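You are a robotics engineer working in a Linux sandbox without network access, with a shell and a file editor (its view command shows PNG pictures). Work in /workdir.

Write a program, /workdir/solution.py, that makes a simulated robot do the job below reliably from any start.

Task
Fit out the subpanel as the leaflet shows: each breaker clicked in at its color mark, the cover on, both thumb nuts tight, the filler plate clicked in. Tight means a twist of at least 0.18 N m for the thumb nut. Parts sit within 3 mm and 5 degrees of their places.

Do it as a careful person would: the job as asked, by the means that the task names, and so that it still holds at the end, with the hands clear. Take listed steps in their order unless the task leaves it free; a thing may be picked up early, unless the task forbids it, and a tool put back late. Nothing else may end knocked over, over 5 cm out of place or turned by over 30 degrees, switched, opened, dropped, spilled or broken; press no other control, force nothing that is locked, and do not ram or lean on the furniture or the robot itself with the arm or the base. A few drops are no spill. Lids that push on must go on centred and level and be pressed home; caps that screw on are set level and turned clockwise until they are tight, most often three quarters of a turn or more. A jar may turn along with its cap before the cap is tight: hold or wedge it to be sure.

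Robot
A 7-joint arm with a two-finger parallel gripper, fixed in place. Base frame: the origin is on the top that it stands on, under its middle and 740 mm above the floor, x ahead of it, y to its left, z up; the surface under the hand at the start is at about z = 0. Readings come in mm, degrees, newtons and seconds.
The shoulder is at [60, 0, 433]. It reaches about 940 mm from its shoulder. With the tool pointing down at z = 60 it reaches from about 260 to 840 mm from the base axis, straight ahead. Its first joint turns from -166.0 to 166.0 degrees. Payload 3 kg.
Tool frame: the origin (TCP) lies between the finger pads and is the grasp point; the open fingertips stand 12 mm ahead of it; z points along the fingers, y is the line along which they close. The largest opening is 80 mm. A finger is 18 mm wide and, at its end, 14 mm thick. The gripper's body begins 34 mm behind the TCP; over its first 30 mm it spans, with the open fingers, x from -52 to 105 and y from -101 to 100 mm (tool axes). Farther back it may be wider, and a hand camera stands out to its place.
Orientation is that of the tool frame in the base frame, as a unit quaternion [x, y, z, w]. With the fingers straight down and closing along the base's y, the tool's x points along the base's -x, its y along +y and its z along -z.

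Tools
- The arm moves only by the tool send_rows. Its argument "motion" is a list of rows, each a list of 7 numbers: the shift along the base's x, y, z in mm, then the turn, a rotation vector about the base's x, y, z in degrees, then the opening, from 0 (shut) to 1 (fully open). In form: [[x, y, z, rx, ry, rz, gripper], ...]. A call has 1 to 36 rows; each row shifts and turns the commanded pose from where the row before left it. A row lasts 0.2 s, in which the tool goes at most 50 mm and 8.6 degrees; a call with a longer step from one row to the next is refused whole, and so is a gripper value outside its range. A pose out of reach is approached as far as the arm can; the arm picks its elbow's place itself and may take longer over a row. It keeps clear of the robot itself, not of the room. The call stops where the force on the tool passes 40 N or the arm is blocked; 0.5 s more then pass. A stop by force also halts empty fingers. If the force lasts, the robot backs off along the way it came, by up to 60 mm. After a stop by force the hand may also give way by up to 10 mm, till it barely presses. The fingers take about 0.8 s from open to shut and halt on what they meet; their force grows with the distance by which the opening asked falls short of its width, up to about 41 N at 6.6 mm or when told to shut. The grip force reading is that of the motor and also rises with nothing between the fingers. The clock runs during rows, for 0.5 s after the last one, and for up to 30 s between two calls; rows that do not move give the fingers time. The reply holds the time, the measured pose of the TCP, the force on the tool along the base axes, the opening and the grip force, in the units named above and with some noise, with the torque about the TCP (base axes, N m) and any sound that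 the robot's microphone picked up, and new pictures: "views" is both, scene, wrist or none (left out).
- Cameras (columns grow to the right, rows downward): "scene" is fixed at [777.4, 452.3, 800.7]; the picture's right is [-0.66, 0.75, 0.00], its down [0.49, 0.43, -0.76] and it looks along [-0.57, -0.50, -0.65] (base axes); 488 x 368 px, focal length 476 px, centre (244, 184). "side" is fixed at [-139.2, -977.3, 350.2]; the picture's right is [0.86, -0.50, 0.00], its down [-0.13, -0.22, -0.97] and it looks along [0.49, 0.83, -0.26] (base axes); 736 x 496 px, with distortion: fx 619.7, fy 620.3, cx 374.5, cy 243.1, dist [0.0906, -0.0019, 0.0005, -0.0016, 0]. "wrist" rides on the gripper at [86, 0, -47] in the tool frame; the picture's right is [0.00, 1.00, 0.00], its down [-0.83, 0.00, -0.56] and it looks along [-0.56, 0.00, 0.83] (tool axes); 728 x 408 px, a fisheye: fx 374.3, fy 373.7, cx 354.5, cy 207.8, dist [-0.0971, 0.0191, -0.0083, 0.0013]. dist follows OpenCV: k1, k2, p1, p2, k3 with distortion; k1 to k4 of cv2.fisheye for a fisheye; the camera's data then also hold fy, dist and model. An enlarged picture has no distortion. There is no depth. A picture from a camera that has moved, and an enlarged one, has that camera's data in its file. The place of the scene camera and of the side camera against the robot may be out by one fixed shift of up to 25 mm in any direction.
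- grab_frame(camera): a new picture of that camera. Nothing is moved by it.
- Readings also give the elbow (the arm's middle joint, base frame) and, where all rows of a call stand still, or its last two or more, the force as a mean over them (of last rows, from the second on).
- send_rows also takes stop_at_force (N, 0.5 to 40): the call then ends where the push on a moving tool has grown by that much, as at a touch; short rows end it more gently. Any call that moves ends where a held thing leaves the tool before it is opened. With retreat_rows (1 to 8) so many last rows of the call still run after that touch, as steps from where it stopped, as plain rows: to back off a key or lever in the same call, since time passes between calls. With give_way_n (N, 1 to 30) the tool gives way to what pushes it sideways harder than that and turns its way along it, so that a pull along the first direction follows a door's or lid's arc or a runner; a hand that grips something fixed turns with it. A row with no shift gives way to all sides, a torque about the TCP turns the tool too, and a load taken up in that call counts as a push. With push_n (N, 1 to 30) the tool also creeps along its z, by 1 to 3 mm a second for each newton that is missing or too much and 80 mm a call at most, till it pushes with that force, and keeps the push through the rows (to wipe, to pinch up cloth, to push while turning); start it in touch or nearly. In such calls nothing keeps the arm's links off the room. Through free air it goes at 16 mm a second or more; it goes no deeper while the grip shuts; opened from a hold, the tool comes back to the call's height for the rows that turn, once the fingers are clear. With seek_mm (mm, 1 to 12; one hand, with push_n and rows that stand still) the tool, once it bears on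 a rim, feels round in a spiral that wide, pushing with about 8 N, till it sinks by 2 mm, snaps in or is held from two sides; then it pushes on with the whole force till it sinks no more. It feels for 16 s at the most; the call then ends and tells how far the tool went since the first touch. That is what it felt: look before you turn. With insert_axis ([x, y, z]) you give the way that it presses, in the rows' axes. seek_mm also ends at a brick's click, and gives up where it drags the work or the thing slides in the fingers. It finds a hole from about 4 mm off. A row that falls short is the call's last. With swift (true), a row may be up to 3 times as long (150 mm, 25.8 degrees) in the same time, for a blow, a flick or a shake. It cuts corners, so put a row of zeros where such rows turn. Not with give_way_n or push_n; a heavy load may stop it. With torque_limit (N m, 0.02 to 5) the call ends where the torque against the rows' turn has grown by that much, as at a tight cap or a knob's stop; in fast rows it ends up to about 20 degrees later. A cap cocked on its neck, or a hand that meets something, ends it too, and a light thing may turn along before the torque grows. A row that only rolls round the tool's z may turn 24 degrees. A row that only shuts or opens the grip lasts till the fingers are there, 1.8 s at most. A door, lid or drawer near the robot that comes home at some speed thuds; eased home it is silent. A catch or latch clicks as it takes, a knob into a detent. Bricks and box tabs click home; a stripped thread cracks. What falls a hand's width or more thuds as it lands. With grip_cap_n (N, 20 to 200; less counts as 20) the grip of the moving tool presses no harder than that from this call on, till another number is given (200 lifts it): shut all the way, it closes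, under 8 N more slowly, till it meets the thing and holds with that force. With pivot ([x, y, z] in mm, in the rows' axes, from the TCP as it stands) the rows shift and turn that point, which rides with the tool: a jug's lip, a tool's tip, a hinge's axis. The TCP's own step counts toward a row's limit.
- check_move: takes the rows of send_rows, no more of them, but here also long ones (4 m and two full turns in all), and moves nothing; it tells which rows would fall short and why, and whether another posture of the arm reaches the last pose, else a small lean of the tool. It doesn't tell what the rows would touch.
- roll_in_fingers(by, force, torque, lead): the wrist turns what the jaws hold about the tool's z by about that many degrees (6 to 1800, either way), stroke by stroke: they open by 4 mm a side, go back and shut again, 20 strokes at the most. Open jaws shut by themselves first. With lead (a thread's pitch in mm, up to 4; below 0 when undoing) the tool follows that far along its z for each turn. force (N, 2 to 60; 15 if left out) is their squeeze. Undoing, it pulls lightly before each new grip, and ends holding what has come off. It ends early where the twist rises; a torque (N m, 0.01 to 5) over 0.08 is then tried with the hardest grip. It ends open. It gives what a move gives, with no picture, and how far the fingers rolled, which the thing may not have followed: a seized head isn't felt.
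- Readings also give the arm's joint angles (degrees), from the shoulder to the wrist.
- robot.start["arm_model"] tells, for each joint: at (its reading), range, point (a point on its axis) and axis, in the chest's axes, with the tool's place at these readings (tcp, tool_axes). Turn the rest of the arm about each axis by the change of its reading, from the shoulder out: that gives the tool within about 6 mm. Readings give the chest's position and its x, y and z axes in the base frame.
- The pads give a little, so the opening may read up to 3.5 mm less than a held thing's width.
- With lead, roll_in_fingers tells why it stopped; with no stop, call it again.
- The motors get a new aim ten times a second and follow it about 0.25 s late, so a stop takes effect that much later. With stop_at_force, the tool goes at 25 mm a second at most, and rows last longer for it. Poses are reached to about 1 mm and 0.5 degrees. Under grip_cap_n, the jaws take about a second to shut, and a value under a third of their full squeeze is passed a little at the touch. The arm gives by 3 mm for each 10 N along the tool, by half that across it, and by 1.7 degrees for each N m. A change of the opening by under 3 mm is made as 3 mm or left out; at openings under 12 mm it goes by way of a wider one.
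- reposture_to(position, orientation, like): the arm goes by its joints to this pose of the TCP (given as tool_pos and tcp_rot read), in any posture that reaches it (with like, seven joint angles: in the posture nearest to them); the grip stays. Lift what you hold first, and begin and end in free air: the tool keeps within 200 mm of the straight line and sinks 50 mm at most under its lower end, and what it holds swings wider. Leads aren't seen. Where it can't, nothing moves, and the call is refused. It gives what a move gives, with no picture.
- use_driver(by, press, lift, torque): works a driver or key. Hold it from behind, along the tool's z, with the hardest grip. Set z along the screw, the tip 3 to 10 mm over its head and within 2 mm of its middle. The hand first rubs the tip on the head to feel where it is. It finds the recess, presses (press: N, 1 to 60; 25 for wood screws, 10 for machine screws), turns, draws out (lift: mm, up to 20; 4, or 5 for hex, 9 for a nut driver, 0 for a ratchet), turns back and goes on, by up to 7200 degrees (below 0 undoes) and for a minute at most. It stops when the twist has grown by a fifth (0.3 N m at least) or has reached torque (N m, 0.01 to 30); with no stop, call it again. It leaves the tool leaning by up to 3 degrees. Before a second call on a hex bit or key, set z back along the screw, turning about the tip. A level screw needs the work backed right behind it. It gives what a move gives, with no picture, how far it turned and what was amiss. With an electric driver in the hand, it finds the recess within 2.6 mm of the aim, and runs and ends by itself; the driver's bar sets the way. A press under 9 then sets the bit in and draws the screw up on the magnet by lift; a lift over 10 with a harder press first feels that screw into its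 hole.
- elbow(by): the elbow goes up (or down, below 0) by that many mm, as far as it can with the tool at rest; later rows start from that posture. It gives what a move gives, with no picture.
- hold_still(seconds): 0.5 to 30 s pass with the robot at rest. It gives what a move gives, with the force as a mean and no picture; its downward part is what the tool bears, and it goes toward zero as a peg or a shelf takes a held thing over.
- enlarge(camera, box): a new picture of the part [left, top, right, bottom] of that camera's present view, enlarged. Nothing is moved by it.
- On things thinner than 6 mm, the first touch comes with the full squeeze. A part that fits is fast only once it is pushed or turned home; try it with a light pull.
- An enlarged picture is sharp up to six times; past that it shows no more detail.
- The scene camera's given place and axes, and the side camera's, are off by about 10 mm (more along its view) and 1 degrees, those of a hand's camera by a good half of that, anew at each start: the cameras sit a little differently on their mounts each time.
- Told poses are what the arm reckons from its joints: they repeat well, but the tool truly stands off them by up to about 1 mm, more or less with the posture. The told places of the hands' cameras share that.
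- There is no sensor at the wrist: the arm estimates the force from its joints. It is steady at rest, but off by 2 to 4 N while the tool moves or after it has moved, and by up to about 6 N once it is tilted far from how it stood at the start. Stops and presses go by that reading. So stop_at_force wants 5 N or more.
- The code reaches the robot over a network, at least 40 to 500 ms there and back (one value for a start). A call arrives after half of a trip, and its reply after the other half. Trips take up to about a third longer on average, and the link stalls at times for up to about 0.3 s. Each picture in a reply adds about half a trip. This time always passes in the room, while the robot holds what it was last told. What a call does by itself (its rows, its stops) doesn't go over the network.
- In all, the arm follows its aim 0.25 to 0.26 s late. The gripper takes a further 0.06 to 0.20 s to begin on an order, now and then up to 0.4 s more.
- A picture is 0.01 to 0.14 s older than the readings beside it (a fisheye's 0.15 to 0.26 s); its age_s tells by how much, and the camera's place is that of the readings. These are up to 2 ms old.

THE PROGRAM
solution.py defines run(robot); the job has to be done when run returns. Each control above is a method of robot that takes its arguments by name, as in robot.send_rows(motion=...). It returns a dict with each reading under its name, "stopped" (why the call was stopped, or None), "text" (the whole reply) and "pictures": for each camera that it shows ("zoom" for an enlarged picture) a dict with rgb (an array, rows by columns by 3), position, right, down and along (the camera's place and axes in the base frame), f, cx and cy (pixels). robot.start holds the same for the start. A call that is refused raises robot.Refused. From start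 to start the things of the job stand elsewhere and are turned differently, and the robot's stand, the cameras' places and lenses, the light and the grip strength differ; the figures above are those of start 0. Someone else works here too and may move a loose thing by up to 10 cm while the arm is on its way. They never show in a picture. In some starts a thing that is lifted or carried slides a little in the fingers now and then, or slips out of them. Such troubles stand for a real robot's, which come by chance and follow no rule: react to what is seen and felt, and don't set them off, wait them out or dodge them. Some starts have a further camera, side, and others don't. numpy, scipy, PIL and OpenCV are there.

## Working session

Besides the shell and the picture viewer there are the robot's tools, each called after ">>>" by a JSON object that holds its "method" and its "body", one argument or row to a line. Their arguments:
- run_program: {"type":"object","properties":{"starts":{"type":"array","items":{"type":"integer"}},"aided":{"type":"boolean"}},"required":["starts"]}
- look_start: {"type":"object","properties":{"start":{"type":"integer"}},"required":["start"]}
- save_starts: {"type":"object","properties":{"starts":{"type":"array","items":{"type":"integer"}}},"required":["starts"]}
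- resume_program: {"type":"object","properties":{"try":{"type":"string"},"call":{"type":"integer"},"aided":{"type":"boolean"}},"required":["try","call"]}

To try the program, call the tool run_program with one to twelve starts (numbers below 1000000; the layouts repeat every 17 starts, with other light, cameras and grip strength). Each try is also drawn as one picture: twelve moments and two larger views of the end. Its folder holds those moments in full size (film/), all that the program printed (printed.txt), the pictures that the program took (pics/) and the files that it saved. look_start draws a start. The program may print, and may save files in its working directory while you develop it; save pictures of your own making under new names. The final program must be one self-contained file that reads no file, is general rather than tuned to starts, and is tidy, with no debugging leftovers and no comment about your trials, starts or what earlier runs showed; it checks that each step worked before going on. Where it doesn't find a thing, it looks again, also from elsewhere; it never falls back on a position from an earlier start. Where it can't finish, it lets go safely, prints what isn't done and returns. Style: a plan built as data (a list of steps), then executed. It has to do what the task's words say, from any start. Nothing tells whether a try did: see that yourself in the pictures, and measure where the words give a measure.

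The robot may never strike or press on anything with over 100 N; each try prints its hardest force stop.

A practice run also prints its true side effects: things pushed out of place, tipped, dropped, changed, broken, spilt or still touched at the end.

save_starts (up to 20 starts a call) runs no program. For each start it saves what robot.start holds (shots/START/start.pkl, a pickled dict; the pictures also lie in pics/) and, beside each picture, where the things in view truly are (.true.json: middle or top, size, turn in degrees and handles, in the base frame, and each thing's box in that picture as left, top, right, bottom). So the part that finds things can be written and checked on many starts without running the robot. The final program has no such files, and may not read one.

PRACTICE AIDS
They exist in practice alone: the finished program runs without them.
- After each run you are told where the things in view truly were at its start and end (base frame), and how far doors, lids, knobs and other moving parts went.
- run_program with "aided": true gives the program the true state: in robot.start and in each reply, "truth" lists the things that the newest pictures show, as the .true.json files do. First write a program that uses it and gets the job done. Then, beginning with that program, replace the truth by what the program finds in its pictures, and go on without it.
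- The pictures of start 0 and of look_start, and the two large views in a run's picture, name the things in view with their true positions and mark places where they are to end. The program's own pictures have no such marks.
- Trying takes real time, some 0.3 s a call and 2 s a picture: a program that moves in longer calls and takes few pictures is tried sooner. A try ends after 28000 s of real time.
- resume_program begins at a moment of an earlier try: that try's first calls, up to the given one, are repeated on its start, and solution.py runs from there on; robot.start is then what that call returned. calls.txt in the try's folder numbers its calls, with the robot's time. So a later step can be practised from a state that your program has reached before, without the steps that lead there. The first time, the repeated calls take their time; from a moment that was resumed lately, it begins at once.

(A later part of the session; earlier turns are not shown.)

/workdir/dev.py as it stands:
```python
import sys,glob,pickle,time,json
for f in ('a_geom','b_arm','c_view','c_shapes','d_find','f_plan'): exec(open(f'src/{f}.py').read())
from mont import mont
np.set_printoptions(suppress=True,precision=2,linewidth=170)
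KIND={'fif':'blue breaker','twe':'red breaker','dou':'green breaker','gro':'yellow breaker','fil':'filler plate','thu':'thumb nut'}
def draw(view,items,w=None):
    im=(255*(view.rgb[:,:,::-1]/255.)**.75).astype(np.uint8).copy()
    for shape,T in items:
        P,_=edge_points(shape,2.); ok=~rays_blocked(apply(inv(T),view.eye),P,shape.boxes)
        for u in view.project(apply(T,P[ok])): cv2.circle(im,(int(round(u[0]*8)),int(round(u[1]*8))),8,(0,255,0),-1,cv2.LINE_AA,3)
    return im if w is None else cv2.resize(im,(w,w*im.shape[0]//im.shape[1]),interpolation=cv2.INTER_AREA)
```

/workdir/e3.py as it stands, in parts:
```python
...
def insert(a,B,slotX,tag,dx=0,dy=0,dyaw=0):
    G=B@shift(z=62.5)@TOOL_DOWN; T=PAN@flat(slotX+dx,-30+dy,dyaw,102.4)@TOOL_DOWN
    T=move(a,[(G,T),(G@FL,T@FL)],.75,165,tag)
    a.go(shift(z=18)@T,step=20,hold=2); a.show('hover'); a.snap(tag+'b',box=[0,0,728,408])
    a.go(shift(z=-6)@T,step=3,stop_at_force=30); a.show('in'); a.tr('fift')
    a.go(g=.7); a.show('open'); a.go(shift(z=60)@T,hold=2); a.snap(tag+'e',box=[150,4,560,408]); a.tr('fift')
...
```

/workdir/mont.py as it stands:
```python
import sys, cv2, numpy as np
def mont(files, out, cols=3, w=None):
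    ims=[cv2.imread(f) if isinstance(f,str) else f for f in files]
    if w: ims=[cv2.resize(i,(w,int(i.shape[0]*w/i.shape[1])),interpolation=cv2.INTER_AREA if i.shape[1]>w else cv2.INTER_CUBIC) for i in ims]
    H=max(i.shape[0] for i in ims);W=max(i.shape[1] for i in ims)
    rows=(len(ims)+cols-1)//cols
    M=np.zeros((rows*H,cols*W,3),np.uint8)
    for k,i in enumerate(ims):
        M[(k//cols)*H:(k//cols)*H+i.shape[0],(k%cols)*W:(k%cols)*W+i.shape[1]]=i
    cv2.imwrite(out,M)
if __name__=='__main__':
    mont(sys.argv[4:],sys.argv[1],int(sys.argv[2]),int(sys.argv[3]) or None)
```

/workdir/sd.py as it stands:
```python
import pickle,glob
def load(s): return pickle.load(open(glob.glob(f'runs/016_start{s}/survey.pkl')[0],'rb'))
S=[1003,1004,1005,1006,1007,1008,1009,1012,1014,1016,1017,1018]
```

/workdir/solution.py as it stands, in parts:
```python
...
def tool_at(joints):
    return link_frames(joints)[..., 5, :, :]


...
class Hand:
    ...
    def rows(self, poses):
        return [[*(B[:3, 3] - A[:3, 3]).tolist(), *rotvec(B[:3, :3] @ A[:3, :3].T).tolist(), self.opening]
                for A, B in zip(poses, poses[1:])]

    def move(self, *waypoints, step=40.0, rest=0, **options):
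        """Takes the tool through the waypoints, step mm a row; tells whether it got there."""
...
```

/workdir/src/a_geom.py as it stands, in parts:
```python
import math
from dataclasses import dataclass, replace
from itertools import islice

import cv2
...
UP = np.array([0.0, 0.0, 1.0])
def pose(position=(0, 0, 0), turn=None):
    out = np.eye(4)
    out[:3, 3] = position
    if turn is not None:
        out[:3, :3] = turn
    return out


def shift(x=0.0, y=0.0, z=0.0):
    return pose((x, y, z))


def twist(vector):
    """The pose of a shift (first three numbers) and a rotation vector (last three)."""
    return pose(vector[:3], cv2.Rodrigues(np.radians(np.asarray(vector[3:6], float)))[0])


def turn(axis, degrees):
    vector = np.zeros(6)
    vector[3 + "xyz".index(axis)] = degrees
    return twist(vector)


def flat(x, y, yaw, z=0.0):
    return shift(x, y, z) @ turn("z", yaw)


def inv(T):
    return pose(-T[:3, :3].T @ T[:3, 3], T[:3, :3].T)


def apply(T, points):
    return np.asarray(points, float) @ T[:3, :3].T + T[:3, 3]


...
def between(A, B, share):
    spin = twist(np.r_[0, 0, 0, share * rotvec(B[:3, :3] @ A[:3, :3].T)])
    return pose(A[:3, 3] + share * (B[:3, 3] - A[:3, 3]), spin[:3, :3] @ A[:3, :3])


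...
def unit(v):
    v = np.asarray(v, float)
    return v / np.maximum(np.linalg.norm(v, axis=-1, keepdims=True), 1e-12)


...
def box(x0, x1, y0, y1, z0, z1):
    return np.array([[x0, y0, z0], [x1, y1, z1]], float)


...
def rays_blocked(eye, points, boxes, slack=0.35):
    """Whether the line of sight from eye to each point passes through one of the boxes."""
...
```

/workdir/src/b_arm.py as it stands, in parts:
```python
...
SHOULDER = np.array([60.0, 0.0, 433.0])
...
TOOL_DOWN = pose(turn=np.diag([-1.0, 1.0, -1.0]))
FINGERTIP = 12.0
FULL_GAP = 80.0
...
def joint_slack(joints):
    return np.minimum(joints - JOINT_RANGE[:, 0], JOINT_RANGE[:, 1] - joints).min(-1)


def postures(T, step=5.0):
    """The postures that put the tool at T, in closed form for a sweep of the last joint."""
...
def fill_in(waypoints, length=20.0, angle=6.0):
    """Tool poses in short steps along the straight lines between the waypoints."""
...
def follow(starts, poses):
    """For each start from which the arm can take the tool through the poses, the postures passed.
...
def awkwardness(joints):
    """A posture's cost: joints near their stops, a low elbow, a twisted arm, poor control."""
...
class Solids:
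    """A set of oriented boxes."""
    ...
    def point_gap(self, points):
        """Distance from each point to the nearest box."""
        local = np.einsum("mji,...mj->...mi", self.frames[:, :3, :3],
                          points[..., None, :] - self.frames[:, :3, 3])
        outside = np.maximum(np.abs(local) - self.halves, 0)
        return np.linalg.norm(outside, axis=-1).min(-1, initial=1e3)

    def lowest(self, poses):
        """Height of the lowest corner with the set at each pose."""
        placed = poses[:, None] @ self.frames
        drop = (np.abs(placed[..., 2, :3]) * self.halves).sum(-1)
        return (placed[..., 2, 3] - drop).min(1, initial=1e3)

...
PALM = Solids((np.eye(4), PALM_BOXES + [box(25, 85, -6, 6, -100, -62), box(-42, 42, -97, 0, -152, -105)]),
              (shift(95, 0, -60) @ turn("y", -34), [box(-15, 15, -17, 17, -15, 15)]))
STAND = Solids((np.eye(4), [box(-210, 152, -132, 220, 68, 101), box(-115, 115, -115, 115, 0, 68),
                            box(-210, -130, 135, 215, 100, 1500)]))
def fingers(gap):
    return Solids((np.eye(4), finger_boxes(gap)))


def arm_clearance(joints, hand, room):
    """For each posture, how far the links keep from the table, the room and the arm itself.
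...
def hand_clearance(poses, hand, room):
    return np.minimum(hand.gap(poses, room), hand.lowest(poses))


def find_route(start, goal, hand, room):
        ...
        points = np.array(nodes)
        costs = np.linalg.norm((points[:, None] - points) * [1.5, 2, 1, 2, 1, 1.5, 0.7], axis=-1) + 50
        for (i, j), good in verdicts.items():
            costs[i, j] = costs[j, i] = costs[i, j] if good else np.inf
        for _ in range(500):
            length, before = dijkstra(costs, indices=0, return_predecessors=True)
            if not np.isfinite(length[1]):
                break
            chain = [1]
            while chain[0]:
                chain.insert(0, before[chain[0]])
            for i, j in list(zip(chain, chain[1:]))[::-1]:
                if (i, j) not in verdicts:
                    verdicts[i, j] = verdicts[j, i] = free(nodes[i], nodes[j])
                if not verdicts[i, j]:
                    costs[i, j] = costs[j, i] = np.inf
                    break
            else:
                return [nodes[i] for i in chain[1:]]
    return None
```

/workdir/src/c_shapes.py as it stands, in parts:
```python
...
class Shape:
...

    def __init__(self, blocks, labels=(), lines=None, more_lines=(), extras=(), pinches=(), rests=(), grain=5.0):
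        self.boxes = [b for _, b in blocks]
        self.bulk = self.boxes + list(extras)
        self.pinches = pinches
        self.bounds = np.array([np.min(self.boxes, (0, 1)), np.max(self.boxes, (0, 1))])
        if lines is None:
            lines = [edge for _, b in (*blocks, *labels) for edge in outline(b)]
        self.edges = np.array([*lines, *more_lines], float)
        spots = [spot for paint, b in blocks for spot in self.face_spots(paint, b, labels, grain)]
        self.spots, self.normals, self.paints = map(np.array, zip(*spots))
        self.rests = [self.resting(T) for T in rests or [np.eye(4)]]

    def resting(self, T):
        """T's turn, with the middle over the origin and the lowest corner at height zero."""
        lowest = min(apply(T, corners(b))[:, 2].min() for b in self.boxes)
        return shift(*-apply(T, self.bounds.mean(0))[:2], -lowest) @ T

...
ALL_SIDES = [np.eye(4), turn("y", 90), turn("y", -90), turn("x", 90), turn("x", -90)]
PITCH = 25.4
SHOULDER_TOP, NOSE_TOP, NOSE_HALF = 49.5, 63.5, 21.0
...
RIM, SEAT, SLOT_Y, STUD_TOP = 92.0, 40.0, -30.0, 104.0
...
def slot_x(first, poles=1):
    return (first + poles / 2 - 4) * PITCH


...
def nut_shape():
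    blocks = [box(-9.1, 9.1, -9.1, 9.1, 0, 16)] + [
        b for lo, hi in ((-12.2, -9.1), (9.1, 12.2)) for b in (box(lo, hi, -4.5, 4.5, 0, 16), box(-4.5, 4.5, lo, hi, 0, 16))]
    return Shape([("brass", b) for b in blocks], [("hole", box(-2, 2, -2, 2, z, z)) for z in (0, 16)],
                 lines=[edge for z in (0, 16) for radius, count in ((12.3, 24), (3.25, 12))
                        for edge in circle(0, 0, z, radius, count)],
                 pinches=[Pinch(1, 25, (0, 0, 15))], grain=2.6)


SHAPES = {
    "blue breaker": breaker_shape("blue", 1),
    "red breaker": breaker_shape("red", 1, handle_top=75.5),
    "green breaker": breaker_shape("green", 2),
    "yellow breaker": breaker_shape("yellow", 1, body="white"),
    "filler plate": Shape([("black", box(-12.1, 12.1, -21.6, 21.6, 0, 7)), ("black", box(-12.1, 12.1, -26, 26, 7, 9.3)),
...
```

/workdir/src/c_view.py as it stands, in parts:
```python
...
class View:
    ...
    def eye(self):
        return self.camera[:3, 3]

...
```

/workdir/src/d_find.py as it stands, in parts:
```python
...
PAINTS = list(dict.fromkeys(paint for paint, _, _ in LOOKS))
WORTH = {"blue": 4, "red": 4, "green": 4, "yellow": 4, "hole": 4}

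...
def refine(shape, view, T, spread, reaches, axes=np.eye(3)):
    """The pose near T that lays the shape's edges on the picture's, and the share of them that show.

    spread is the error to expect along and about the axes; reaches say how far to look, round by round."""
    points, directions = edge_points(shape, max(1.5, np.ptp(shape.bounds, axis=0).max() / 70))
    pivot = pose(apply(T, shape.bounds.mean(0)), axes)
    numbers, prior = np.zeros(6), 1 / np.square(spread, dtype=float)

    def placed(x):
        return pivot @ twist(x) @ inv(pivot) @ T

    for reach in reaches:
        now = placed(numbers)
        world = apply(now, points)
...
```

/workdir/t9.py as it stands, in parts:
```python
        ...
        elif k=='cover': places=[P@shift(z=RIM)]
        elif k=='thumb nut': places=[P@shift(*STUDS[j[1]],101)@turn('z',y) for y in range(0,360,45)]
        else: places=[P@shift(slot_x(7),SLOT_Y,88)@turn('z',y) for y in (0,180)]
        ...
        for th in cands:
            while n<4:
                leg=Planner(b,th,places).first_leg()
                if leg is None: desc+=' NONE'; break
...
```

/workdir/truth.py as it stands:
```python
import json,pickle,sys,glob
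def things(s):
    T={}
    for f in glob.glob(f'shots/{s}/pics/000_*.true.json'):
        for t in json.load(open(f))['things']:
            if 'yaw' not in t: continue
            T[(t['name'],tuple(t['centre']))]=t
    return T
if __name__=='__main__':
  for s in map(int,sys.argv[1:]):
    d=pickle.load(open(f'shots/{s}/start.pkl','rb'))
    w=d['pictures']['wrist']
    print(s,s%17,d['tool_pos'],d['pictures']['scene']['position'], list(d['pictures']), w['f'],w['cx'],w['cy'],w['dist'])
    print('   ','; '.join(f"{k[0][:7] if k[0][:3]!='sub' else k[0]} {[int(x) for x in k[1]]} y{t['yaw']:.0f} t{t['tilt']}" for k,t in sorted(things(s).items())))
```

>>> {"method": "run_program", "body": {
  "starts": [2,4,5],
  "aided": true
}}

```text
start 2: the program ran to its end; ended at 21 s after 12 calls; force stops 0; side effects: none; picture: runs/017_start2/film.png
truly, at the start (base frame, mm): subpanel cover middle [271.0, 45.0, 13.0], turned -92.0 degrees; fifteen-amp breaker middle [261.0, -518.0, 12.0], turned -61.0 degrees; twenty-amp breaker middle [142.0, -547.0, 38.0], turned -65.0 degrees; double breaker middle [395.0, -497.0, 25.0], turned 166.0 degrees; twenty-amp breaker middle [400.0, -591.0, 12.0], turned 122.0 degrees; fifteen-amp breaker middle [421.0, -693.0, 12.0], turned 111.0 degrees; ground fault breaker middle [257.0, -663.0, 12.0], turned 28.0 degrees; thumb nut middle [179.0, -720.0, 8.0], turned 160.0 degrees; thumb nut middle [353.0, -774.0, 8.0], turned 3.0 degrees; filler plate middle [498.0, -720.0, 13.0], turned 169.0 degrees
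truly, at the end (base frame, mm): subpanel cover middle [271.0, 45.0, 13.0], turned -92.0 degrees; fifteen-amp breaker middle [261.0, -518.0, 12.0], turned -61.0 degrees; twenty-amp breaker middle [142.0, -547.0, 38.0], turned -65.0 degrees; double breaker middle [345.0, -497.0, 25.0], turned 166.0 degrees; twenty-amp breaker middle [400.0, -591.0, 12.0], turned 122.0 degrees; fifteen-amp breaker middle [421.0, -693.0, 12.0], turned 111.0 degrees; ground fault breaker middle [257.0, -663.0, 12.0], turned 28.0 degrees; thumb nut middle [179.0, -720.0, 8.0], turned 160.0 degrees; thumb nut middle [353.0, -774.0, 8.0], turned 3.0 degrees; filler plate middle [498.0, -720.0, 13.0], turned 169.0 degrees; subpanel leaflet middle [584.0, -327.0, 133.0], turned -93.0 degrees

start 4: the program ran to its end; ended at 16 s after 12 calls; force stops 0; side effects: none; picture: runs/017_start4/film.png
truly, at the start (base frame, mm): subpanel cover middle [235.0, 509.0, 13.0], turned -77.0 degrees; fifteen-amp breaker middle [199.0, -81.0, 12.0], turned -159.0 degrees; twenty-amp breaker middle [320.0, -132.0, 12.0], turned 102.0 degrees; double breaker middle [442.0, -59.0, 25.0], turned -51.0 degrees; twenty-amp breaker middle [490.0, -173.0, 12.0], turned -105.0 degrees; fifteen-amp breaker middle [350.0, -257.0, 12.0], turned -130.0 degrees; ground fault breaker middle [239.0, -247.0, 12.0], turned 120.0 degrees; thumb nut middle [120.0, -252.0, 8.0], turned 161.0 degrees; thumb nut middle [215.0, -380.0, 8.0], turned 157.0 degrees; filler plate middle [430.0, -274.0, 13.0], turned 179.0 degrees; subpanel leaflet middle [608.0, 147.0, 133.0], turned -91.0 degrees; cordless heat gun trigger middle [885.0, 176.0, 302.0], slid to -0.0 (shut 0.0, open 8.0)
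truly, at the end (base frame, mm): subpanel cover middle [235.0, 509.0, 13.0], turned -77.0 degrees; fifteen-amp breaker middle [199.0, -81.0, 12.0], turned -159.0 degrees; twenty-amp breaker middle [320.0, -132.0, 12.0], turned 102.0 degrees; double breaker middle [442.0, -59.0, 25.0], turned -51.0 degrees; twenty-amp breaker middle [490.0, -173.0, 12.0], turned -105.0 degrees; fifteen-amp breaker middle [338.0, -332.0, 12.0], turned -132.0 degrees; ground fault breaker middle [239.0, -247.0, 12.0], turned 120.0 degrees; thumb nut middle [120.0, -252.0, 8.0], turned 161.0 degrees; thumb nut middle [215.0, -380.0, 8.0], turned 157.0 degrees; filler plate middle [430.0, -274.0, 13.0], turned 179.0 degrees
truly, parts that move: cordless heat gun trigger slides from 0 (shut) to 8 (open) mm: -0 at the start, -0 to -0 on the way, -0 at the end

start 5: the program ran to its end; ended at 23 s after 11 calls; force stops 0; side effects: none; picture: runs/017_start5/film.png
truly, at the start (base frame, mm): subpanel cover middle [7.0, 339.0, 13.0], turned -15.0 degrees; fifteen-amp breaker middle [521.0, 117.0, 12.0], turned 90.0 degrees; twenty-amp breaker middle [617.0, 155.0, 38.0], turned -1.0 degrees; double breaker middle [549.0, 335.0, 25.0], turned -98.0 degrees; twenty-amp breaker middle [665.0, 335.0, 38.0], turned -19.0 degrees; fifteen-amp breaker middle [737.0, 512.0, 12.0], turned 125.0 degrees; ground fault breaker middle [713.0, 171.0, 12.0], turned -97.0 degrees; thumb nut middle [864.0, 205.0, 8.0], turned 165.0 degrees; thumb nut middle [796.0, 279.0, 8.0], turned 23.0 degrees; filler plate middle [771.0, 356.0, 13.0], turned 140.0 degrees; subpanel leaflet middle [296.0, 608.0, 133.0], turned -1.0 degrees
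truly, at the end (base frame, mm): subpanel cover middle [7.0, 339.0, 13.0], turned -15.0 degrees; fifteen-amp breaker middle [521.0, 117.0, 12.0], turned 90.0 degrees; twenty-amp breaker middle [617.0, 155.0, 38.0], turned -1.0 degrees; double breaker middle [549.0, 335.0, 25.0], turned -98.0 degrees; twenty-amp breaker middle [665.0, 335.0, 38.0], turned -19.0 degrees; fifteen-amp breaker middle [683.0, 507.0, 12.0], turned 115.0 degrees; ground fault breaker middle [713.0, 171.0, 12.0], turned -97.0 degrees; thumb nut middle [864.0, 205.0, 8.0], turned 165.0 degrees; thumb nut middle [796.0, 279.0, 8.0], turned 23.0 degrees; filler plate middle [771.0, 356.0, 13.0], turned 140.0 degrees; subpanel leaflet middle [296.0, 608.0, 133.0], turned -1.0 degrees
```

```bash
cd /workdir && for s in 2 4 5; do echo == $s; cat runs/017_start$s/log.txt; done
```

```text
== 2
flip 0 26 -1.7549024044214896
flip 180 26 15.556349186017428
     double breaker [395.0, -497.0, 25.0] 166.0 90
     twenty-amp breaker [400.0, -591.0, 12.0] 122.0 90
[-0.8 -0.4  0.8]
stopped in row 7: the force on the tool changed by as much as was asked; the commanded pose now lies on the row's line, as far along as the tool got [ 0.8 -0.2  0.1] [-0.7  0.   0.5]
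pressed [ 0.6 -1.3  2.3]
None [-48.5  -0.6   0.1] [ 3.3 -0.3  5.1] bow: [190.0, -249.0, 600.0]
joints allow a turn about the tool's z of: [310.0, -100.0]
chest position: [-0.1, -0.0, 433.1]
chest axes: [[1.0, 0.0, 0.0001], [0.0, 1.0, -0.0001], [-0.0001, 0.0001, 1.0]]
     double breaker [345.0, -497.0, 25.0] 166.0 90
     twenty-amp breaker [400.0, -591.0, 12.0] 122.0 90
flip 0 30 -11.186427166246816
flip 180 30 -4.899999999999988
== 4
flip 0 20 -4.0
flip 180 28 -4.000000000000014
flip 0 58 45.13437152769865
flip 180 51 45.13437152769865
     fifteen-amp breaker [350.0, -257.0, 12.0] -130.0 90
     filler plate [430.0, -274.0, 13.0] 179.0 0
[-1.9 -0.4 -0.5]
None [ 0.   0.1 -5.4] [-1.6 -0.4 -0.1]
pressed [-1.5  0.2  0.2]
None [-30.3   0.2  -7.9] [ 0.1  1.3 -0.6]  -9.9, -4.5]
elbow: [246.2, -183.8, 628.0]
joints allow a turn about the tool's z of: [190.0, -270.0]
chest position: [0.1, -0.0, 432.9]
chest axes: [[1.0, 0.0, 0.0], [0.0, 1.0, 0.0], [0.0, 0.0, 1.0]]
     fifteen-amp breaker [338.0, -332.0, 12.0] -132.0 90
     filler plate [430.0, -274.0, 13.0] 179.0 0
== 5
flip 0 15 11.485919029896486
flip 180 10 15.878928594012976
     fifteen-amp breaker [737.0, 512.0, 12.0] 125.0 90
[ 1.   0.6 -1.6]
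stopped in row 7: the force on the tool changed by as much as was asked; the commanded pose now lies on the row's line, as far along as the tool got [0.6 0.1 0.2] [ 1.7 -0.2 -0.6]
pressed [ 0.7 -0.1  1.8]
None [-59.3  -0.2   0.1] [ 2.9 -1.6  2.3] ]
elbow: [311.0, 206.0, 468.1]
joints allow a turn about the tool's z of: [340.0, -80.0]
chest position: [0.0, 0.0, 433.1]
chest axes: [[1.0, 0.0, 0.0001], [0.0, 1.0, 0.0001], [-0.0001, -0.0001, 1.0]]
     fifteen-amp breaker [683.0, 507.0, 12.0] 115.0 90
```

```bash
cd /workdir && cat > t11.py <<'EOF'
exec(open('dev.py').read())
from truth import things
from sd import *
L=pickle.load(open('layouts.pkl','rb'))
for s in range(17):
    o=[]
    for (n,c),t in things(s).items():
        if n[:3] in KIND and t['tilt']>45:
            k=KIND[n[:3]]
            for kk,T in L[s]:
                if kk==k and np.linalg.norm(apply(T,SHAPES[k].bounds.mean(0))-c)<10:
                    o.append((int(T[2,0]),round((math.degrees(math.atan2(T[1,2],T[0,2]))-t['yaw']+180)%360-180)))
    print(s,o)
d=load(1003)
print([ (e[2]['rgb'].shape, round(e[2]['f'])) for e in d[:6]], d[0][4])
EOF
python t11.py
```

```text
0 [(1, -32), (1, -32), (1, -33)]
1 [(1, -33), (1, -31), (1, -33), (1, -33)]
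2 [(1, -33), (1, -32), (1, -32), (0, -180), (1, -33)]
3 [(1, -33), (1, -32), (0, -32), (1, -33)]
4 [(1, -32), (1, -31), (1, -33), (1, -32), (1, -33), (1, -33)]
5 [(1, -32), (1, -32), (0, -33), (1, -33)]
6 [(1, -33), (0, -32), (1, -33)]
7 [(1, -180), (-1, 0), (1, -180), (-1, 0), (1, -180)]
8 [(-1, 0), (0, -180), (1, -180), (0, -180), (-1, 0), (1, -180)]
9 [(1, -33), (1, -32), (1, -33), (1, -32)]
10 [(0, -180), (0, 0)]
11 [(1, -33), (0, -32), (1, -32), (1, -32), (1, -32)]
12 [(1, -180), (-1, 0), (1, -180), (-1, 0), (1, -180)]
13 [(1, -33), (0, -32), (1, -32), (0, -32), (1, -33)]
14 [(1, -32), (0, -31), (1, -31), (0, -32), (1, -32), (1, -32)]
15 [(1, -33), (1, -32), (1, -33)]
16 [(-1, 0), (-1, 0), (-1, 0), (0, -180), (1, -180)]
[((408, 728, 3), 374), ((728, 728, 3), 2302), ((728, 728, 3), 2570), ((728, 728, 3), 2693), ((728, 728, 3), 2716), ((728, 728, 3), 2315)] [[  -0.15    0.98   -0.08  140.6 ]
 [   0.89    0.17    0.43 -455.2 ]
 [   0.44   -0.     -0.9   490.5 ]
 [   0.      0.      0.      1.  ]]
```

```bash
cd /workdir && cat > t11.py <<'EOF'
exec(open('dev.py').read())
from truth import things
L=pickle.load(open('layouts.pkl','rb'))
for s in range(17):
    for (n,c),t in things(s).items():
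        if n[:3] in KIND and t['tilt']>45:
            k=KIND[n[:3]]; sh=SHAPES[k]
            for i,(kk,T) in enumerate(L[s]):
                if kk==k and np.linalg.norm(apply(T,sh.bounds.mean(0))-c)<10:
                    R=[r for r in sh.rests if r[2,0]>.9][0]; y0=math.degrees(math.atan2(R[1,2],R[0,2]))
                    L[s][i]=(k,flat(c[0],c[1],t['yaw']-32.5-y0)@R)
pickle.dump(L,open('layouts.pkl','wb'))
EOF
python t11.py
cat > src/f_plan.py <<'EOF'


# --------------------------------------------------------------------------
# What stands on the bench, and how a thing can be carried across it
# --------------------------------------------------------------------------

UNSEEN_TOP = 470.0
LOOSE_TOP = 88.0


@dataclass(eq=False)
class Thing:
    kind: str
    pose: np.ndarray
    fitted: bool = False

    @property
    def shape(self):
        return SHAPES[self.kind]

    @property
    def middle(self):
        return apply(self.pose, self.shape.middle)

    @property
    def corners(self):
        return apply(self.pose, corners(self.shape.bounds))


class Bench:
    def __init__(self):
        self.things = []
        self.firm = np.zeros((0, 2), np.float32)

    def add(self, thing):
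        """Notes a thing, and that there is bench under it."""
        self.things.append(thing)
        feet = thing.corners[thing.corners[:, 2] < 12, :2]
        self.firm = np.concatenate([self.firm, feet]).astype(np.float32)

    def all(self, kind):
        return [thing for thing in self.things if thing.kind == kind]

    def screens(self, without=None):
        return [(thing.pose, thing.shape.boxes) for thing in self.things if thing is not without]

    def room(self, without=None):
        """All that the arm has to keep clear of, the unseen space round the work included."""
        known = np.concatenate([self.firm, corners(box(-200, 200, -200, 200, 0, 0))[:, :2]])
        outwards = [turn("z", angle) for angle in range(0, 360, 30)]
        fence = [(T @ shift((known @ T[:2, 0]).max() + 250), [box(0, 400, -1200, 1200, 0, UNSEEN_TOP)]) for T in outwards]
        return STAND + Solids(*fence, *[(t.pose, t.shape.bulk) for t in self.things if t is not without])

    def inside(self, point):
        """How far a point lies within the stretch of bench that things have stood on."""
        return cv2.pointPolygonTest(cv2.convexHull(self.firm), (float(point[0]), float(point[1])), True)


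@dataclass(eq=False)
class Grip:
    hold: np.ndarray  # the tool in the thing's frame
    width: float  # nothing for a fingertip that presses on the thing
    fitting: bool = False
    cost: float = 0.0

    @property
    def opening(self):
        return min(max(self.width + 14, 24), FULL_GAP) if self.width else 0.0


@dataclass(eq=False)
class Leg:
    """One move of a thing: the grip, the posture at the perch, the tool's way and the thing's goal."""
    grip: Grip
    posture: np.ndarray
    way: list
    goal: np.ndarray
    cost: float
    final: bool = False


def perch_over(G):
    """Where the hand waits and looks before it goes to G."""
    back = G @ shift(z=-70)
    return shift(z=max(0, 135 - back[2, 3])) @ back


def approach(G):
    return [perch_over(G), G @ shift(z=-28), G]


def tilt_of(T):
    return math.degrees(math.acos(np.clip(-T[2, 2], -1, 1)))


@cache
def grips(shape, up):
    """The ways to close the fingers on a thing that lies with its direction up uppermost, the best first."""
    down, own, found = -np.array(up, float), Solids((np.eye(4), shape.boxes)), []
    depth = (corners(shape.bounds) @ down).max()
    tips = corners(box(-9, 9, 0, 0, 0, FINGERTIP))
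    for rank, pinch in enumerate(shape.pinches):
        axis = np.eye(3)[pinch.axis]
        if abs(axis @ down) > 0.5:
            continue
        for tilt, y in product((0, 22, -22, 27, -27, 13, -13, 35, -35, 43, -43), (axis, -axis)):
            z = twist(np.r_[0, 0, 0, tilt * axis])[:3, :3] @ down
            hold = pose(pinch.point, np.array([np.cross(y, z), y, z]).T)
            hold[2, 3] += max(0, pinch.ledge + 0.9 - apply(hold, tips)[:, 2].min())
            hold[:3, 3] -= down * max(0, (apply(hold, tips) @ down).max() + 1.8 - depth)
            holds = np.array([shift(z=extra) @ hold for extra in (0, 1, 2)])
            clear = (PALM + fingers(pinch.width + 2)).gap(holds, own) > 0.5
            for yaw in range(0, 180, 30) if shape.round else [0]:
                if clear.any():
                    found.append(Grip(turn("z", yaw) @ holds[clear.argmax()], pinch.width,
                                      rank == 0 and z[2] < -0.999, abs(tilt) / 4 + 2 * rank))
    return sorted(found, key=lambda grip: grip.cost)


def presses(shape, T, heading):
    """The ways to set the shut fingertips on a thing so that it slides along heading and does not tip."""
    spots, middle = apply(T, shape.spots), apply(T, shape.middle)
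    usable = (unit(shape.normals) @ T[2, :3] > 0.9) & ~np.isin(shape.paints, COLOURS)
    usable[usable] = ~rays_blocked(apply(inv(T), middle + 1e5 * UP), shape.spots[usable], shape.boxes)
    foot = cv2.convexHull(spots[spots[:, 2] < spots[:, 2].min() + 1, :2].astype(np.float32))
    steady = [p for p in spots[usable] if all(cv2.pointPolygonTest(foot, tuple(q[:2]), True) > spare
                                              for q, spare in ((p, 4), (p + 0.6 * p[2] * heading, -2.5)))]
    if not steady:
        return
    outward = math.degrees(math.atan2(middle[1] - SHOULDER[1], middle[0] - SHOULDER[0]))
    points = [min(steady, key=lambda p: np.linalg.norm((p - aim)[:2])) for aim in (middle, middle + 14 * heading)]
    for point, tilt, yaw, flip in product(points, (0, 25, 38), (0, 180, 30, -30, 60, -60, 90, -90, 135, -135), (0, 180)):
        G = pose(point) @ turn("z", outward + yaw) @ turn("y", -tilt) @ turn("z", flip) @ TOOL_DOWN
        yield Grip(inv(T) @ G @ shift(9 * np.sign(round(G[2, 0], 3)), 0, -FINGERTIP), 0.0)


def yaw_and_slope(T):
    """The heading of the tool's closing line, and the tool's turn once that heading is taken out."""
    yaw = math.degrees(math.atan2(-T[0, 1], T[1, 1]))
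    return yaw, turn("z", -yaw) @ pose(turn=T[:3, :3])


def sweeps(A, B):
    """Level ways from A to B round the arm's foot, each with a cost, cheapest first."""
    (yaw_a, slope_a), (yaw_b, slope_b) = yaw_and_slope(A), yaw_and_slope(B)
    a, b = (complex(*(T[:2, 3] - SHOULDER[:2])) for T in (A, B))
    swing = np.angle(b / a)
    roll = (yaw_b - yaw_a - math.degrees(swing) + 180) % 360 - 180
    shares = np.linspace(0, 1, 9)
    slopes = [between(slope_a, slope_b, share) for share in shares]
    for detour, radial in enumerate((shares, 1 - (1 - shares) ** 3, shares ** 3)):
        points = (abs(a) + radial * (abs(b) - abs(a))) * np.exp(1j * (np.angle(a) + shares * swing))
        for spin in (roll, roll - math.copysign(360, roll))[:1 + (abs(roll) > 50)]:
            yield abs(spin) / 25 + 2 * detour, [
                flat(SHOULDER[0] + p.real, SHOULDER[1] + p.imag, yaw_a + s * (math.degrees(swing) + spin),
                     A[2, 3] + s * (B[2, 3] - A[2, 3])) @ slope for p, s, slope in zip(points, shares, slopes)]


def cheapest(legs, count):
    """The best of the first few legs that there are."""
    return min(islice(filter(None, legs), count), key=lambda leg: leg.cost, default=None)


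class Planner:
    """Finds the next leg that brings a thing to its place, by way of the bench if it has to be taken anew."""

    def __init__(self, bench, thing, places, banned=()):
        self.bench, self.thing, self.shape, self.places = bench, thing, thing.shape, places
        self.room = bench.room(without=thing)
        self.banned = banned
        self.known = {}

    def stances(self, G, opening, spare):
        """The postures in which the hand can come to G and leave it again."""
        key = G.round(2).tobytes(), opening, spare
        if key not in self.known:
            poses, jaws = fill_in(approach(G), 14), fingers(opening)
            found = postures(G, 9.0)
            found = found[joint_slack(found) > 2 + spare]
            if (len(found) and hand_clearance(poses, PALM, self.room).min() > 6 + spare
                    and jaws.lowest(poses).min() > 1 and jaws.gap(poses, self.room).min() > 2.5 + spare):
                self.known[key] = found[arm_clearance(found, PALM, self.room) > 20 + spare]
            else:
                self.known[key] = found[:0]
        return self.known[key]

    def course(self, ends, poses, hand, spare):
        """The cost and last posture of the best way for the arm to pass the poses from one of the ends."""
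        paths = follow(ends[np.argsort(awkwardness(ends))[:32]], fill_in(poses, 30, 8))
        paths = paths[joint_slack(paths).min(1, initial=99) > 2 + spare]
        costs = awkwardness(paths[:, ::3]).max(1, initial=0)
        for k in np.argsort(costs)[:8]:
            if (all(np.abs(paths[k, -1] - other).max() > 25 for other in self.banned)
                    and arm_clearance(paths[k], hand, self.room).min() > 18 + spare):
                return costs[k], paths[k, -1]
        return None

    def ways(self, G, T, load, spare):
        """Ways through the air from over G to over T that keep the hand and its load clear."""
        drops = [X[2, 3] - load.lowest(X[None])[0] for X in (G, T)]
        carried = load + PALM
        for sidestep in (0, 35, 70):
            low = pose(np.r_[sidestep * unit(G[:2, 3] - SHOULDER[:2]), 16]) @ G
            if carried.gap(fill_in([low, shift(z=110) @ low]), STAND).min() > 8:
                break
        rise = [shift(z=16) @ G, low] if sidestep else []
        spins = set()
        for height in (LOOSE_TOP, 104, 116, 128, 150):
            if height < T[2, 3] - drops[1] + 16:
                continue
            A, B = shift(z=height + drops[0] - low[2, 3]) @ low, shift(z=height + drops[1] - T[2, 3]) @ T
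            for cost, sweep in sweeps(A, B):
                poses = fill_in(sweep, 25, 10)
                if (cost not in spins and load.lowest(poses).min() > LOOSE_TOP - 25
                        and carried.gap(poses, self.room).min() > 10 + spare):
                    spins.add(cost)
                    yield cost + height / 30, rise + sweep

    def carry(self, start, goal, grip, final, spare):
        G, T = start @ grip.hold, goal @ grip.hold
        if tilt_of(T) > 80 or not len(self.stances(G, grip.opening, spare)):
            return None
        ends = self.stances(T, grip.width + 6, -2.0) if final else self.stances(T, grip.opening, 4.0)
        load = Solids((inv(grip.hold), self.shape.boxes))
        for cost, way in islice(self.ways(G, T, load, spare), 4 if len(ends) else 0):
            found = self.course(ends, [T, *way[::-1], *approach(G)[::-1]], PALM + load, spare)
            if found:
                return Leg(grip, found[1], way, goal, found[0] + cost + grip.cost + max(0, tilt_of(T) - 69), final)
        return None

    def carries(self, start, goal, final=False, spare=0.0):
        up = start[2, :3] * (np.abs(start[2, :3]) == np.abs(start[2, :3]).max())
        return (self.carry(start, goal, grip, final, spare)
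                for grip in grips(self.shape, tuple(np.sign(up))) if grip.fitting or not final)

    def finishes(self, start, spare=0.0):
        return (leg for place in self.places for leg in self.carries(start, place, True, spare))

    def merit(self, points):
        """How handy each spot on the bench is: in easy reach, with no tall thing near."""
        reach = np.linalg.norm(points - SHOULDER[:2], axis=1)
        space = self.room.point_gap(np.c_[points, np.full(len(points), 70.0)])
        return np.minimum(space, 130) - np.maximum(0, 320 - reach) - np.maximum(0, reach - 480) / 2

    def stops(self, rest):
        """For one bare spot of the bench after another, the poses in which the thing could rest there."""
        ticks = np.arange(-900, 901, 25.0)
        points = np.array([point for point in product(ticks, ticks) if self.bench.inside(point) > 10])
        radius = np.linalg.norm(np.ptp(self.shape.bounds, axis=0)[:2]) / 2
        points = points[self.room.point_gap(np.c_[points, np.full(len(points), 5.0)]) > radius + 8]
        merits = self.merit(points) - np.linalg.norm(points - self.places[0][:2, 3], axis=1) / 8
        chosen = []
        for point in points[np.argsort(-merits)]:
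            if len(chosen) < 8 and all(np.linalg.norm(point - other) > 65 for other in chosen):
                chosen.append(point)
                yield [flat(*point, yaw) @ rest for yaw in ([0] if self.shape.round else range(0, 360, 30))]

    def stand_ups(self, start, spare=0.0):
        """Legs that leave the thing upright where it can be taken for fitting."""
        for poses in self.stages:
            legs = [cheapest(self.carries(start, stage, spare=spare), 1) for stage in poses]
            yield from (leg for leg in sorted(filter(None, legs), key=lambda leg: leg.cost)
                        if any(self.finishes(leg.goal, 2.0)))

    def turnings(self, start):
        """Legs that leave the thing on the same side, where it can be stood up."""
        rest = max(self.shape.rests, key=lambda T: T[2, :3] @ start[2, :3])
        for halfway in chain.from_iterable(self.stops(rest)):
            leg = cheapest(self.carries(start, halfway), 1)
            if leg and any(self.stand_ups(halfway, 2.0)):
                yield leg

    def slides(self, start):
        """Legs that slide the thing under a fingertip to a handier spot."""
        steps = np.array([turn("z", angle)[:3, 0] * length for angle in range(0, 360, 20) for length in (30, 55, 80)])
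        here = self.thing.middle
        gains = self.merit((here + steps)[:, :2]) - self.merit(here[None, :2])
        body = Solids((np.eye(4), self.shape.boxes))
        gap = min(6.0, body.gap(start[None], self.room)[0] - 1)
        for step in steps[np.argsort(-gains)][:(gains > 8).sum()]:
            goal = pose(step) @ start
            if (self.bench.inside(here + step) < min(10, self.bench.inside(here))
                    or body.gap(fill_in([start, goal], 8), self.room).min() < gap):
                continue
            for grip in presses(self.shape, start, unit(step)):
                G, T = start @ grip.hold, goal @ grip.hold
                ends = self.stances(T, 0.0, 0.0) if len(self.stances(G, 0.0, 0.0)) else ()
                found = len(ends) and self.course(ends, [T, *approach(G)[::-1]], PALM, 0.0)
                if found and hand_clearance(fill_in([G, T]), PALM + fingers(0), self.room).min() > 4:
                    yield Leg(grip, found[1], [T], goal, found[0])

    @cached_property
    def stages(self):
        return list(self.stops(self.shape.rests[0]))

    def next_leg(self):
        here = self.thing.pose
        return (cheapest(self.finishes(here), 4) or cheapest(self.stand_ups(here), 1)
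                or cheapest(self.turnings(here), 1) or cheapest(self.slides(here), 1))
EOF
python - <<'EOF'
import re
p='/workdir/src/a_geom.py'; s=open(p).read()
s=s.replace("from dataclasses import dataclass, replace\nfrom itertools import islice","from dataclasses import dataclass, replace\nfrom functools import cache, cached_property\nfrom itertools import chain, islice, product")
open(p,'w').write(s)
p='/workdir/src/b_arm.py'; s=open(p).read()
s=s.replace("chain = [1]","route = [1]").replace("while chain[0]:","while route[0]:").replace("chain.insert(0, before[chain[0]])","route.insert(0, before[route[0]])").replace("zip(chain, chain[1:])","zip(route, route[1:])").replace("for i in chain[1:]","for i in route[1:]")
open(p,'w').write(s)
p='/workdir/src/c_shapes.py'; s=open(p).read()
s=s.replace("""    def __init__(self, blocks, labels=(), lines=None, more_lines=(), extras=(), pinches=(), rests=(), grain=5.0):
        self.boxes = [b for _, b in blocks]
        self.bulk = self.boxes + list(extras)
        self.pinches = pinches
        self.bounds = np.array([np.min(self.boxes, (0, 1)), np.max(self.boxes, (0, 1))])
""","""    def __init__(self, blocks, labels=(), lines=None, more_lines=(), extras=(), pinches=(), rests=(),
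                 grain=5.0, round=False):
        self.boxes = [b for _, b in blocks]
        self.bounds = np.array([np.min(self.boxes, (0, 1)), np.max(self.boxes, (0, 1))])
        self.middle = self.bounds.mean(0)
        self.bulk = [self.bounds] if round else self.boxes + list(extras)
        self.pinches, self.round = pinches, round
""").replace("apply(T, self.bounds.mean(0))","apply(T, self.middle)").replace("grain=2.6)","grain=2.6, round=True)").replace("PITCH = 25.4","COLOURS = (\"blue\", \"red\", \"green\", \"yellow\")\nPITCH = 25.4")
open(p,'w').write(s)
p='/workdir/src/d_find.py'; s=open(p).read()
s=s.replace("shape.bounds.mean(0)","shape.middle").replace('WORTH = {"blue": 4, "red": 4, "green": 4, "yellow": 4, "hole": 4}','WORTH = dict.fromkeys((*COLOURS, "hole"), 4)')
open(p,'w').write(s)
p='/workdir/t9.py'; s=open(p).read()
s=s.replace('first_leg','next_leg').replace("while n<4","while n<6").replace("range(0,360,45)","[0]")
open(p,'w').write(s)
EOF
(OMP_NUM_THREADS=1 timeout 550 python t9.py 0 1 2 > v/p0.txt 2>&1 & OMP_NUM_THREADS=1 timeout 550 python t9.py 5 14 4 > v/p1.txt 2>&1; wait); cat v/p0.txt v/p1.txt
```

```text
0 blue b 0.2s  [36 t0>0 w42]
5 blue b 1.6s  [34 t13>13 w64 (507,118)] [39 t13>77 w42 (475,100)] [13 t0>0 w42]
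5 red br 0.2s  [19 t0>0 w42]
5 green  1.8s  [14 t0>0 w0 (587,284)] [13 t0>0 w0 (601,206)] [20 t0>0 w64 (507,118)] [39 t13>77 w42 (475,100)] [14 t0>0 w42]
5 red br 0.2s  [24 t0>0 w42]
5 blue b 1.6s  [71 t38>38 w0 (677,424)] [39 t0>0 w50 (507,118)] [39 t13>77 w42 (475,100)] [14 t0>0 w42]
5 yellow 0.7s  [41 t13>77 w42 (475,100)] [12 t0>0 w42]
5 cover 0.2s  [18 t0>0 w10]
5 thumb  0.4s  [62 t27>27 w25 (75,375)] [15 t0>0 w25]
5 thumb  0.3s  [65 t13>13 w25 (75,375)] [16 t0>0 w25]
5 filler 2.8s  [48 t13>13 w24 (75,350)] [14 t0>0 w4]
14 blue b 0.7s  [36 t22>68 w42 (250,-425)] [41 t0>0 w42]
14 red br 0.9s  [50 t22>68 w42 (275,-425)] [26 t0>0 w42]
14 green  0.1s  NONE
14 red br 1.7s  [31 t0>0 w64 (338,-450)] [38 t22>68 w42 (300,-450)] [19 t0>0 w42]
14 blue b 0.5s  [59 t13>77 w42 (300,-450)] [16 t0>0 w42]
14 yellow 1.8s  [20 t0>0 w42 (337,-450)] [38 t22>68 w42 (300,-450)] [19 t0>0 w42]
14 cover 0.2s  [25 t0>0 w10]
14 thumb  0.4s  [56 t13>13 w25 (75,-325)] [27 t0>0 w25]
14 thumb  0.2s  [52 t0>0 w25]
14 filler 0.5s  [26 t0>0 w4]
4 blue b 2.5s  [12 t38>38 w0 (249,-167)] [54 t0>0 w50 (393,356)] [44 t13>77 w42 (425,375)] [33 t0>0 w42]
4 red br 11.6s  [36 t0>0 w42 (392,356)] [44 t13>77 w42 (175,-325)] [55 t0>0 w42]
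4 green  2.3s  [24 t0>0 w50 (412,-100)] [40 t22>68 w42 (375,-100)] [41 t0>0 w42]
4 red br 0.8s  [38 t13>77 w42 (375,-100)] [39 t0>0 w42]
4 blue b 0.9s  [37 t13>77 w42 (375,-125)] [47 t0>0 w42]
4 yellow 0.8s  [41 t13>77 w42 (375,-125)] [45 t0>0 w42]
4 cover 0.1s  [21 t0>0 w10]
4 thumb  0.2s  [40 t0>0 w25]
4 thumb  0.2s  [22 t0>0 w25]
4 filler 2.3s  [18 t0>0 w4 (375,-125)] [41 t0>0 w4]
```

```bash
cd /workdir && cat v/p0.txt && ps aux | grep t9.py | head -3; cat > t12.py <<'EOF'
exec(open('dev.py').read())
import faulthandler; faulthandler.dump_traceback_later(40,exit=True)
L=pickle.load(open('layouts.pkl','rb'))
b=Bench()
for k,T in L[0]: b.add(Thing(k,T))
P=b.all('panel')[0].pose
b.all('blue breaker')[0].pose=P@shift(slot_x(0),SLOT_Y,SEAT)
th=b.all('red breaker')[0]
p=Planner(b,th,[P@shift(slot_x(1),SLOT_Y,SEAT)])
for poses in p.stages:
    t0=time.time(); print(poses[0][:2,3],[int(any(p.finishes(s,2.))) for s in poses],[int(any(p.finishes(s,0.))) for s in poses],time.time()-t0,flush=True)
g=grips(th.shape,(0,0,1))
for gg in g:
    if gg.fitting:
        e=p.stances(p.places[0]@gg.hold,48,-2.); print(len(e),arm_clearance(e,PALM,p.room),joint_slack(e))
EOF
OMP_NUM_THREADS=1 timeout 60 python t12.py
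```

```text
0 blue b 0.2s  [36 t0>0 w42]
agent     3885  0.0  0.0   4320  2628 ?        S    11:05   0:00 grep t9.py
[ 250. -300.] [0, 0, 0, 0, 0, 0, 0, 0, 0, 0, 0, 0] [0, 0, 0, 0, 0, 0, 0, 0, 0, 0, 0, 0] 5.83101224899292
[ 175. -300.] [0, 0, 0, 0, 0, 0, 0, 0, 0, 0, 0, 0] [0, 0, 0, 0, 0, 0, 0, 0, 0, 0, 0, 0] 5.826972246170044
[ 125. -350.] [0, 0, 0, 0, 0, 0, 0, 0, 0, 0, 0, 0] [0, 0, 0, 0, 0, 0, 0, 0, 0, 0, 0, 0] 6.2467052936553955
[ 275. -375.] [0, 0, 0, 0, 0, 0, 0, 0, 0, 0, 0, 0] [0, 0, 0, 0, 0, 0, 0, 0, 0, 0, 0, 0] 6.12291407585144
[ 325. -275.] [0, 0, 0, 0, 0, 0, 0, 0, 0, 0, 0, 0] [0, 0, 0, 0, 0, 0, 0, 0, 0, 0, 0, 0] 2.8929669857025146
[ 300. -450.] [0, 0, 0, 0, 0, 0, 0, 0, 0, 0, 0, 0] [0, 0, 0, 0, 0, 0, 0, 0, 0, 0, 0, 0] 6.405545711517334
[ 125. -250.] [0, 0, 0, 0, 0, 0, 0, 0, 0, 0, 0, 0] [0, 0, 0, 0, 0, 0, 0, 0, 0, 0, 0, 0] 3.731375217437744Timeout (0:00:40)!
Thread 0x00007fc696d31780 (most recent call first):
  File "<string>", line 131 in follow
  File "<string>", line 189 in course
  File "<string>", line 226 in carry
  File "<string>", line 233 in <genexpr>
  File "<string>", line 237 in <genexpr>
  File "/workdir/t12.py", line 11 in <module>
```

```bash
cd /workdir && cat > t12.py <<'EOF'
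exec(open('dev.py').read())
L=pickle.load(open('layouts.pkl','rb'))
b=Bench()
for k,T in L[0]: b.add(Thing(k,T))
P=b.all('panel')[0].pose
b.all('blue breaker')[0].pose=P@shift(slot_x(0),SLOT_Y,SEAT)
th=b.all('red breaker')[0]
p=Planner(b,th,[P@shift(slot_x(1),SLOT_Y,SEAT)])
g=grips(th.shape,(0,0,1))
for gg in g:
    if gg.fitting:
        T=p.places[0]@gg.hold; load=Solids((inv(gg.hold),th.shape.boxes))
        e=p.stances(T,48,-2.); print(T[:3,3],len(e)); print(np.c_[e,arm_clearance(e,PALM,p.room),joint_slack(e),awkwardness(e)][np.argsort(awkwardness(e))[:6]])
        for yaw in (0,90,180,270):
            G=flat(175,-300,yaw)@gg.hold
            for cost,way in islice(p.ways(G,T,load,0),4):
                paths=follow(e,fill_in([T,*way[::-1],*approach(G)[::-1]],30,8))
                print(yaw,round(cost,1),way[-1][2,3],len(paths),joint_slack(paths).min(1).max() if len(paths) else '',max([arm_clearance(q,PALM+load,p.room).min() for q in paths],default=0))
EOF
OMP_NUM_THREADS=1 timeout 60 python t12.py
```

```text
[280.   13.5 102.4] 32
[[  12.35   23.19    2.22  155.29  150.38   -1.77  -46.     50.     13.62   14.33]
 [  -5.34   23.19   -2.22  155.29 -150.36   -1.76 -127.     50.     13.64   14.33]
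 [  15.66   22.79    1.29  156.53  143.84   -0.85  -37.     50.     17.47   17.18]
 [  -8.64   22.79   -1.29  156.53 -143.83   -0.84 -136.     50.     17.47   17.19]
 [  20.12   22.36   -0.8   157.98  137.37    0.45  -28.     50.     16.02   19.71]
 [ -13.11   22.36    0.81  157.98 -137.36    0.45 -145.     50.     16.02   19.71]]
0 10.8 190.4 0  0
0 12.2 190.4 0  0
0 12.8 190.4 0  0
0 14.2 190.4 0  0
90 8.6 190.4 0  0
90 14.4 190.4 0  0
90 10.6 190.4 0  0
90 16.4 190.4 0  0
180 5.0 190.4 0  0
180 7.0 190.4 0  0
180 9.0 190.4 0  0
270 7.2 190.4 1 0.9239542036153239 49.999999999999886
270 15.8 190.4 0  0
270 9.2 190.4 1 0.33639742382368354 47.35532178156441
270 17.8 190.4 0  0
[280.   13.5 102.4] 29
[[  -5.34   23.19   -2.22  155.29 -150.36   -1.76   53.     50.     13.64   14.33]
 [  -8.64   22.79   -1.29  156.53 -143.83   -0.84   44.     50.     17.47   17.19]
 [ -13.11   22.36    0.81  157.98 -137.36    0.45   35.     50.     16.02   19.71]
 [ -19.38   21.97    4.67  159.61 -131.02    2.31   26.     50.     14.39   21.66]
 [  -2.77   23.52   -2.37  154.28 -156.93   -2.42   62.     50.      7.07   22.38]
 [  35.45   21.88  -11.17  161.4   124.96    5.05 -190.     50.     12.6    22.86]]
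0 10.8 190.4 0  0
0 12.2 190.4 0  0
0 12.8 190.4 0  0
0 14.2 190.4 0  0
90 8.6 190.4 0  0
90 14.4 190.4 0  0
90 10.6 190.4 0  0
90 16.4 190.4 0  0
180 5.0 190.4 0  0
180 7.0 190.4 0  0
180 9.0 190.4 0  0
270 7.2 190.4 1 0.9375192494632358 49.999999999999886
270 15.8 190.4 0  0
270 9.2 190.4 1 0.9375192494632358 47.35531555208529
270 17.8 190.4 0  0
```

```bash
cd /workdir && cat > e6.py <<'EOF'
import sys,pickle
np.set_printoptions(suppress=True,precision=1,linewidth=170)
def run(robot):
    sys.stdout=open('log.txt','w',buffering=1)
    h=Hand(robot); L=pickle.load(open('/workdir/layouts.pkl','rb'))
    b=Bench()
    for k,T in L[0]: b.add(Thing(k,T))
    room=b.room()
    log=[]
    def extra(r): return [l for l in r['text'].split('\n') if l.split(':')[0] not in ('clock','tool_pos','tcp_rot','force','mean force','moment','finger_gap','grasp_force','joint angles','elbow','chest position','chest axes',"joints allow a turn about the tool's z of",'stops so far')]
    for j5,yaw0,yaw1 in ((0,-70,-90),(0,-70,90),(50,-20,-90),(-50,-120,-90),(90,0,90)):
        A=flat(175,-330,yaw0,190)@TOOL_DOWN; B=flat(280,13.5,yaw1,190)@TOOL_DOWN
        P=postures(A,3.); P=P[arm_clearance(P,PALM,room)>25]; q=P[np.argmin(np.abs(P[:,4]-j5)+awkwardness(P)/2)]
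        h.swing(q,room); h.move(rest=1)
        way=next(sweeps(A,B))[1]
        print('START',h.joints)
        r=robot.check_move(motion=h.rows(way)); print('  check:',extra(r),[k for k in r if k not in h.reply])
        for T in way[1:]:
            q0=h.joints; ok=h.move(T,rest=1)
            pred=follow(q0,fill_in([tool_at(q0),T]))
            print('  ',h.joints,ok,'pred',pred[0,-1] if len(pred) else None,round(h.reply['clock'],1),extra(h.reply))
            log.append((q0,T,h.joints))
            if not ok: break
    pickle.dump(log,open('ctl.pkl','wb'))
EOF
cat > mk.sh <<'EOF'
#!/bin/bash
cat src/[a-f]_*.py $@ > solution.py
EOF
./mk.sh e6.py
```

```text
(no output)
```

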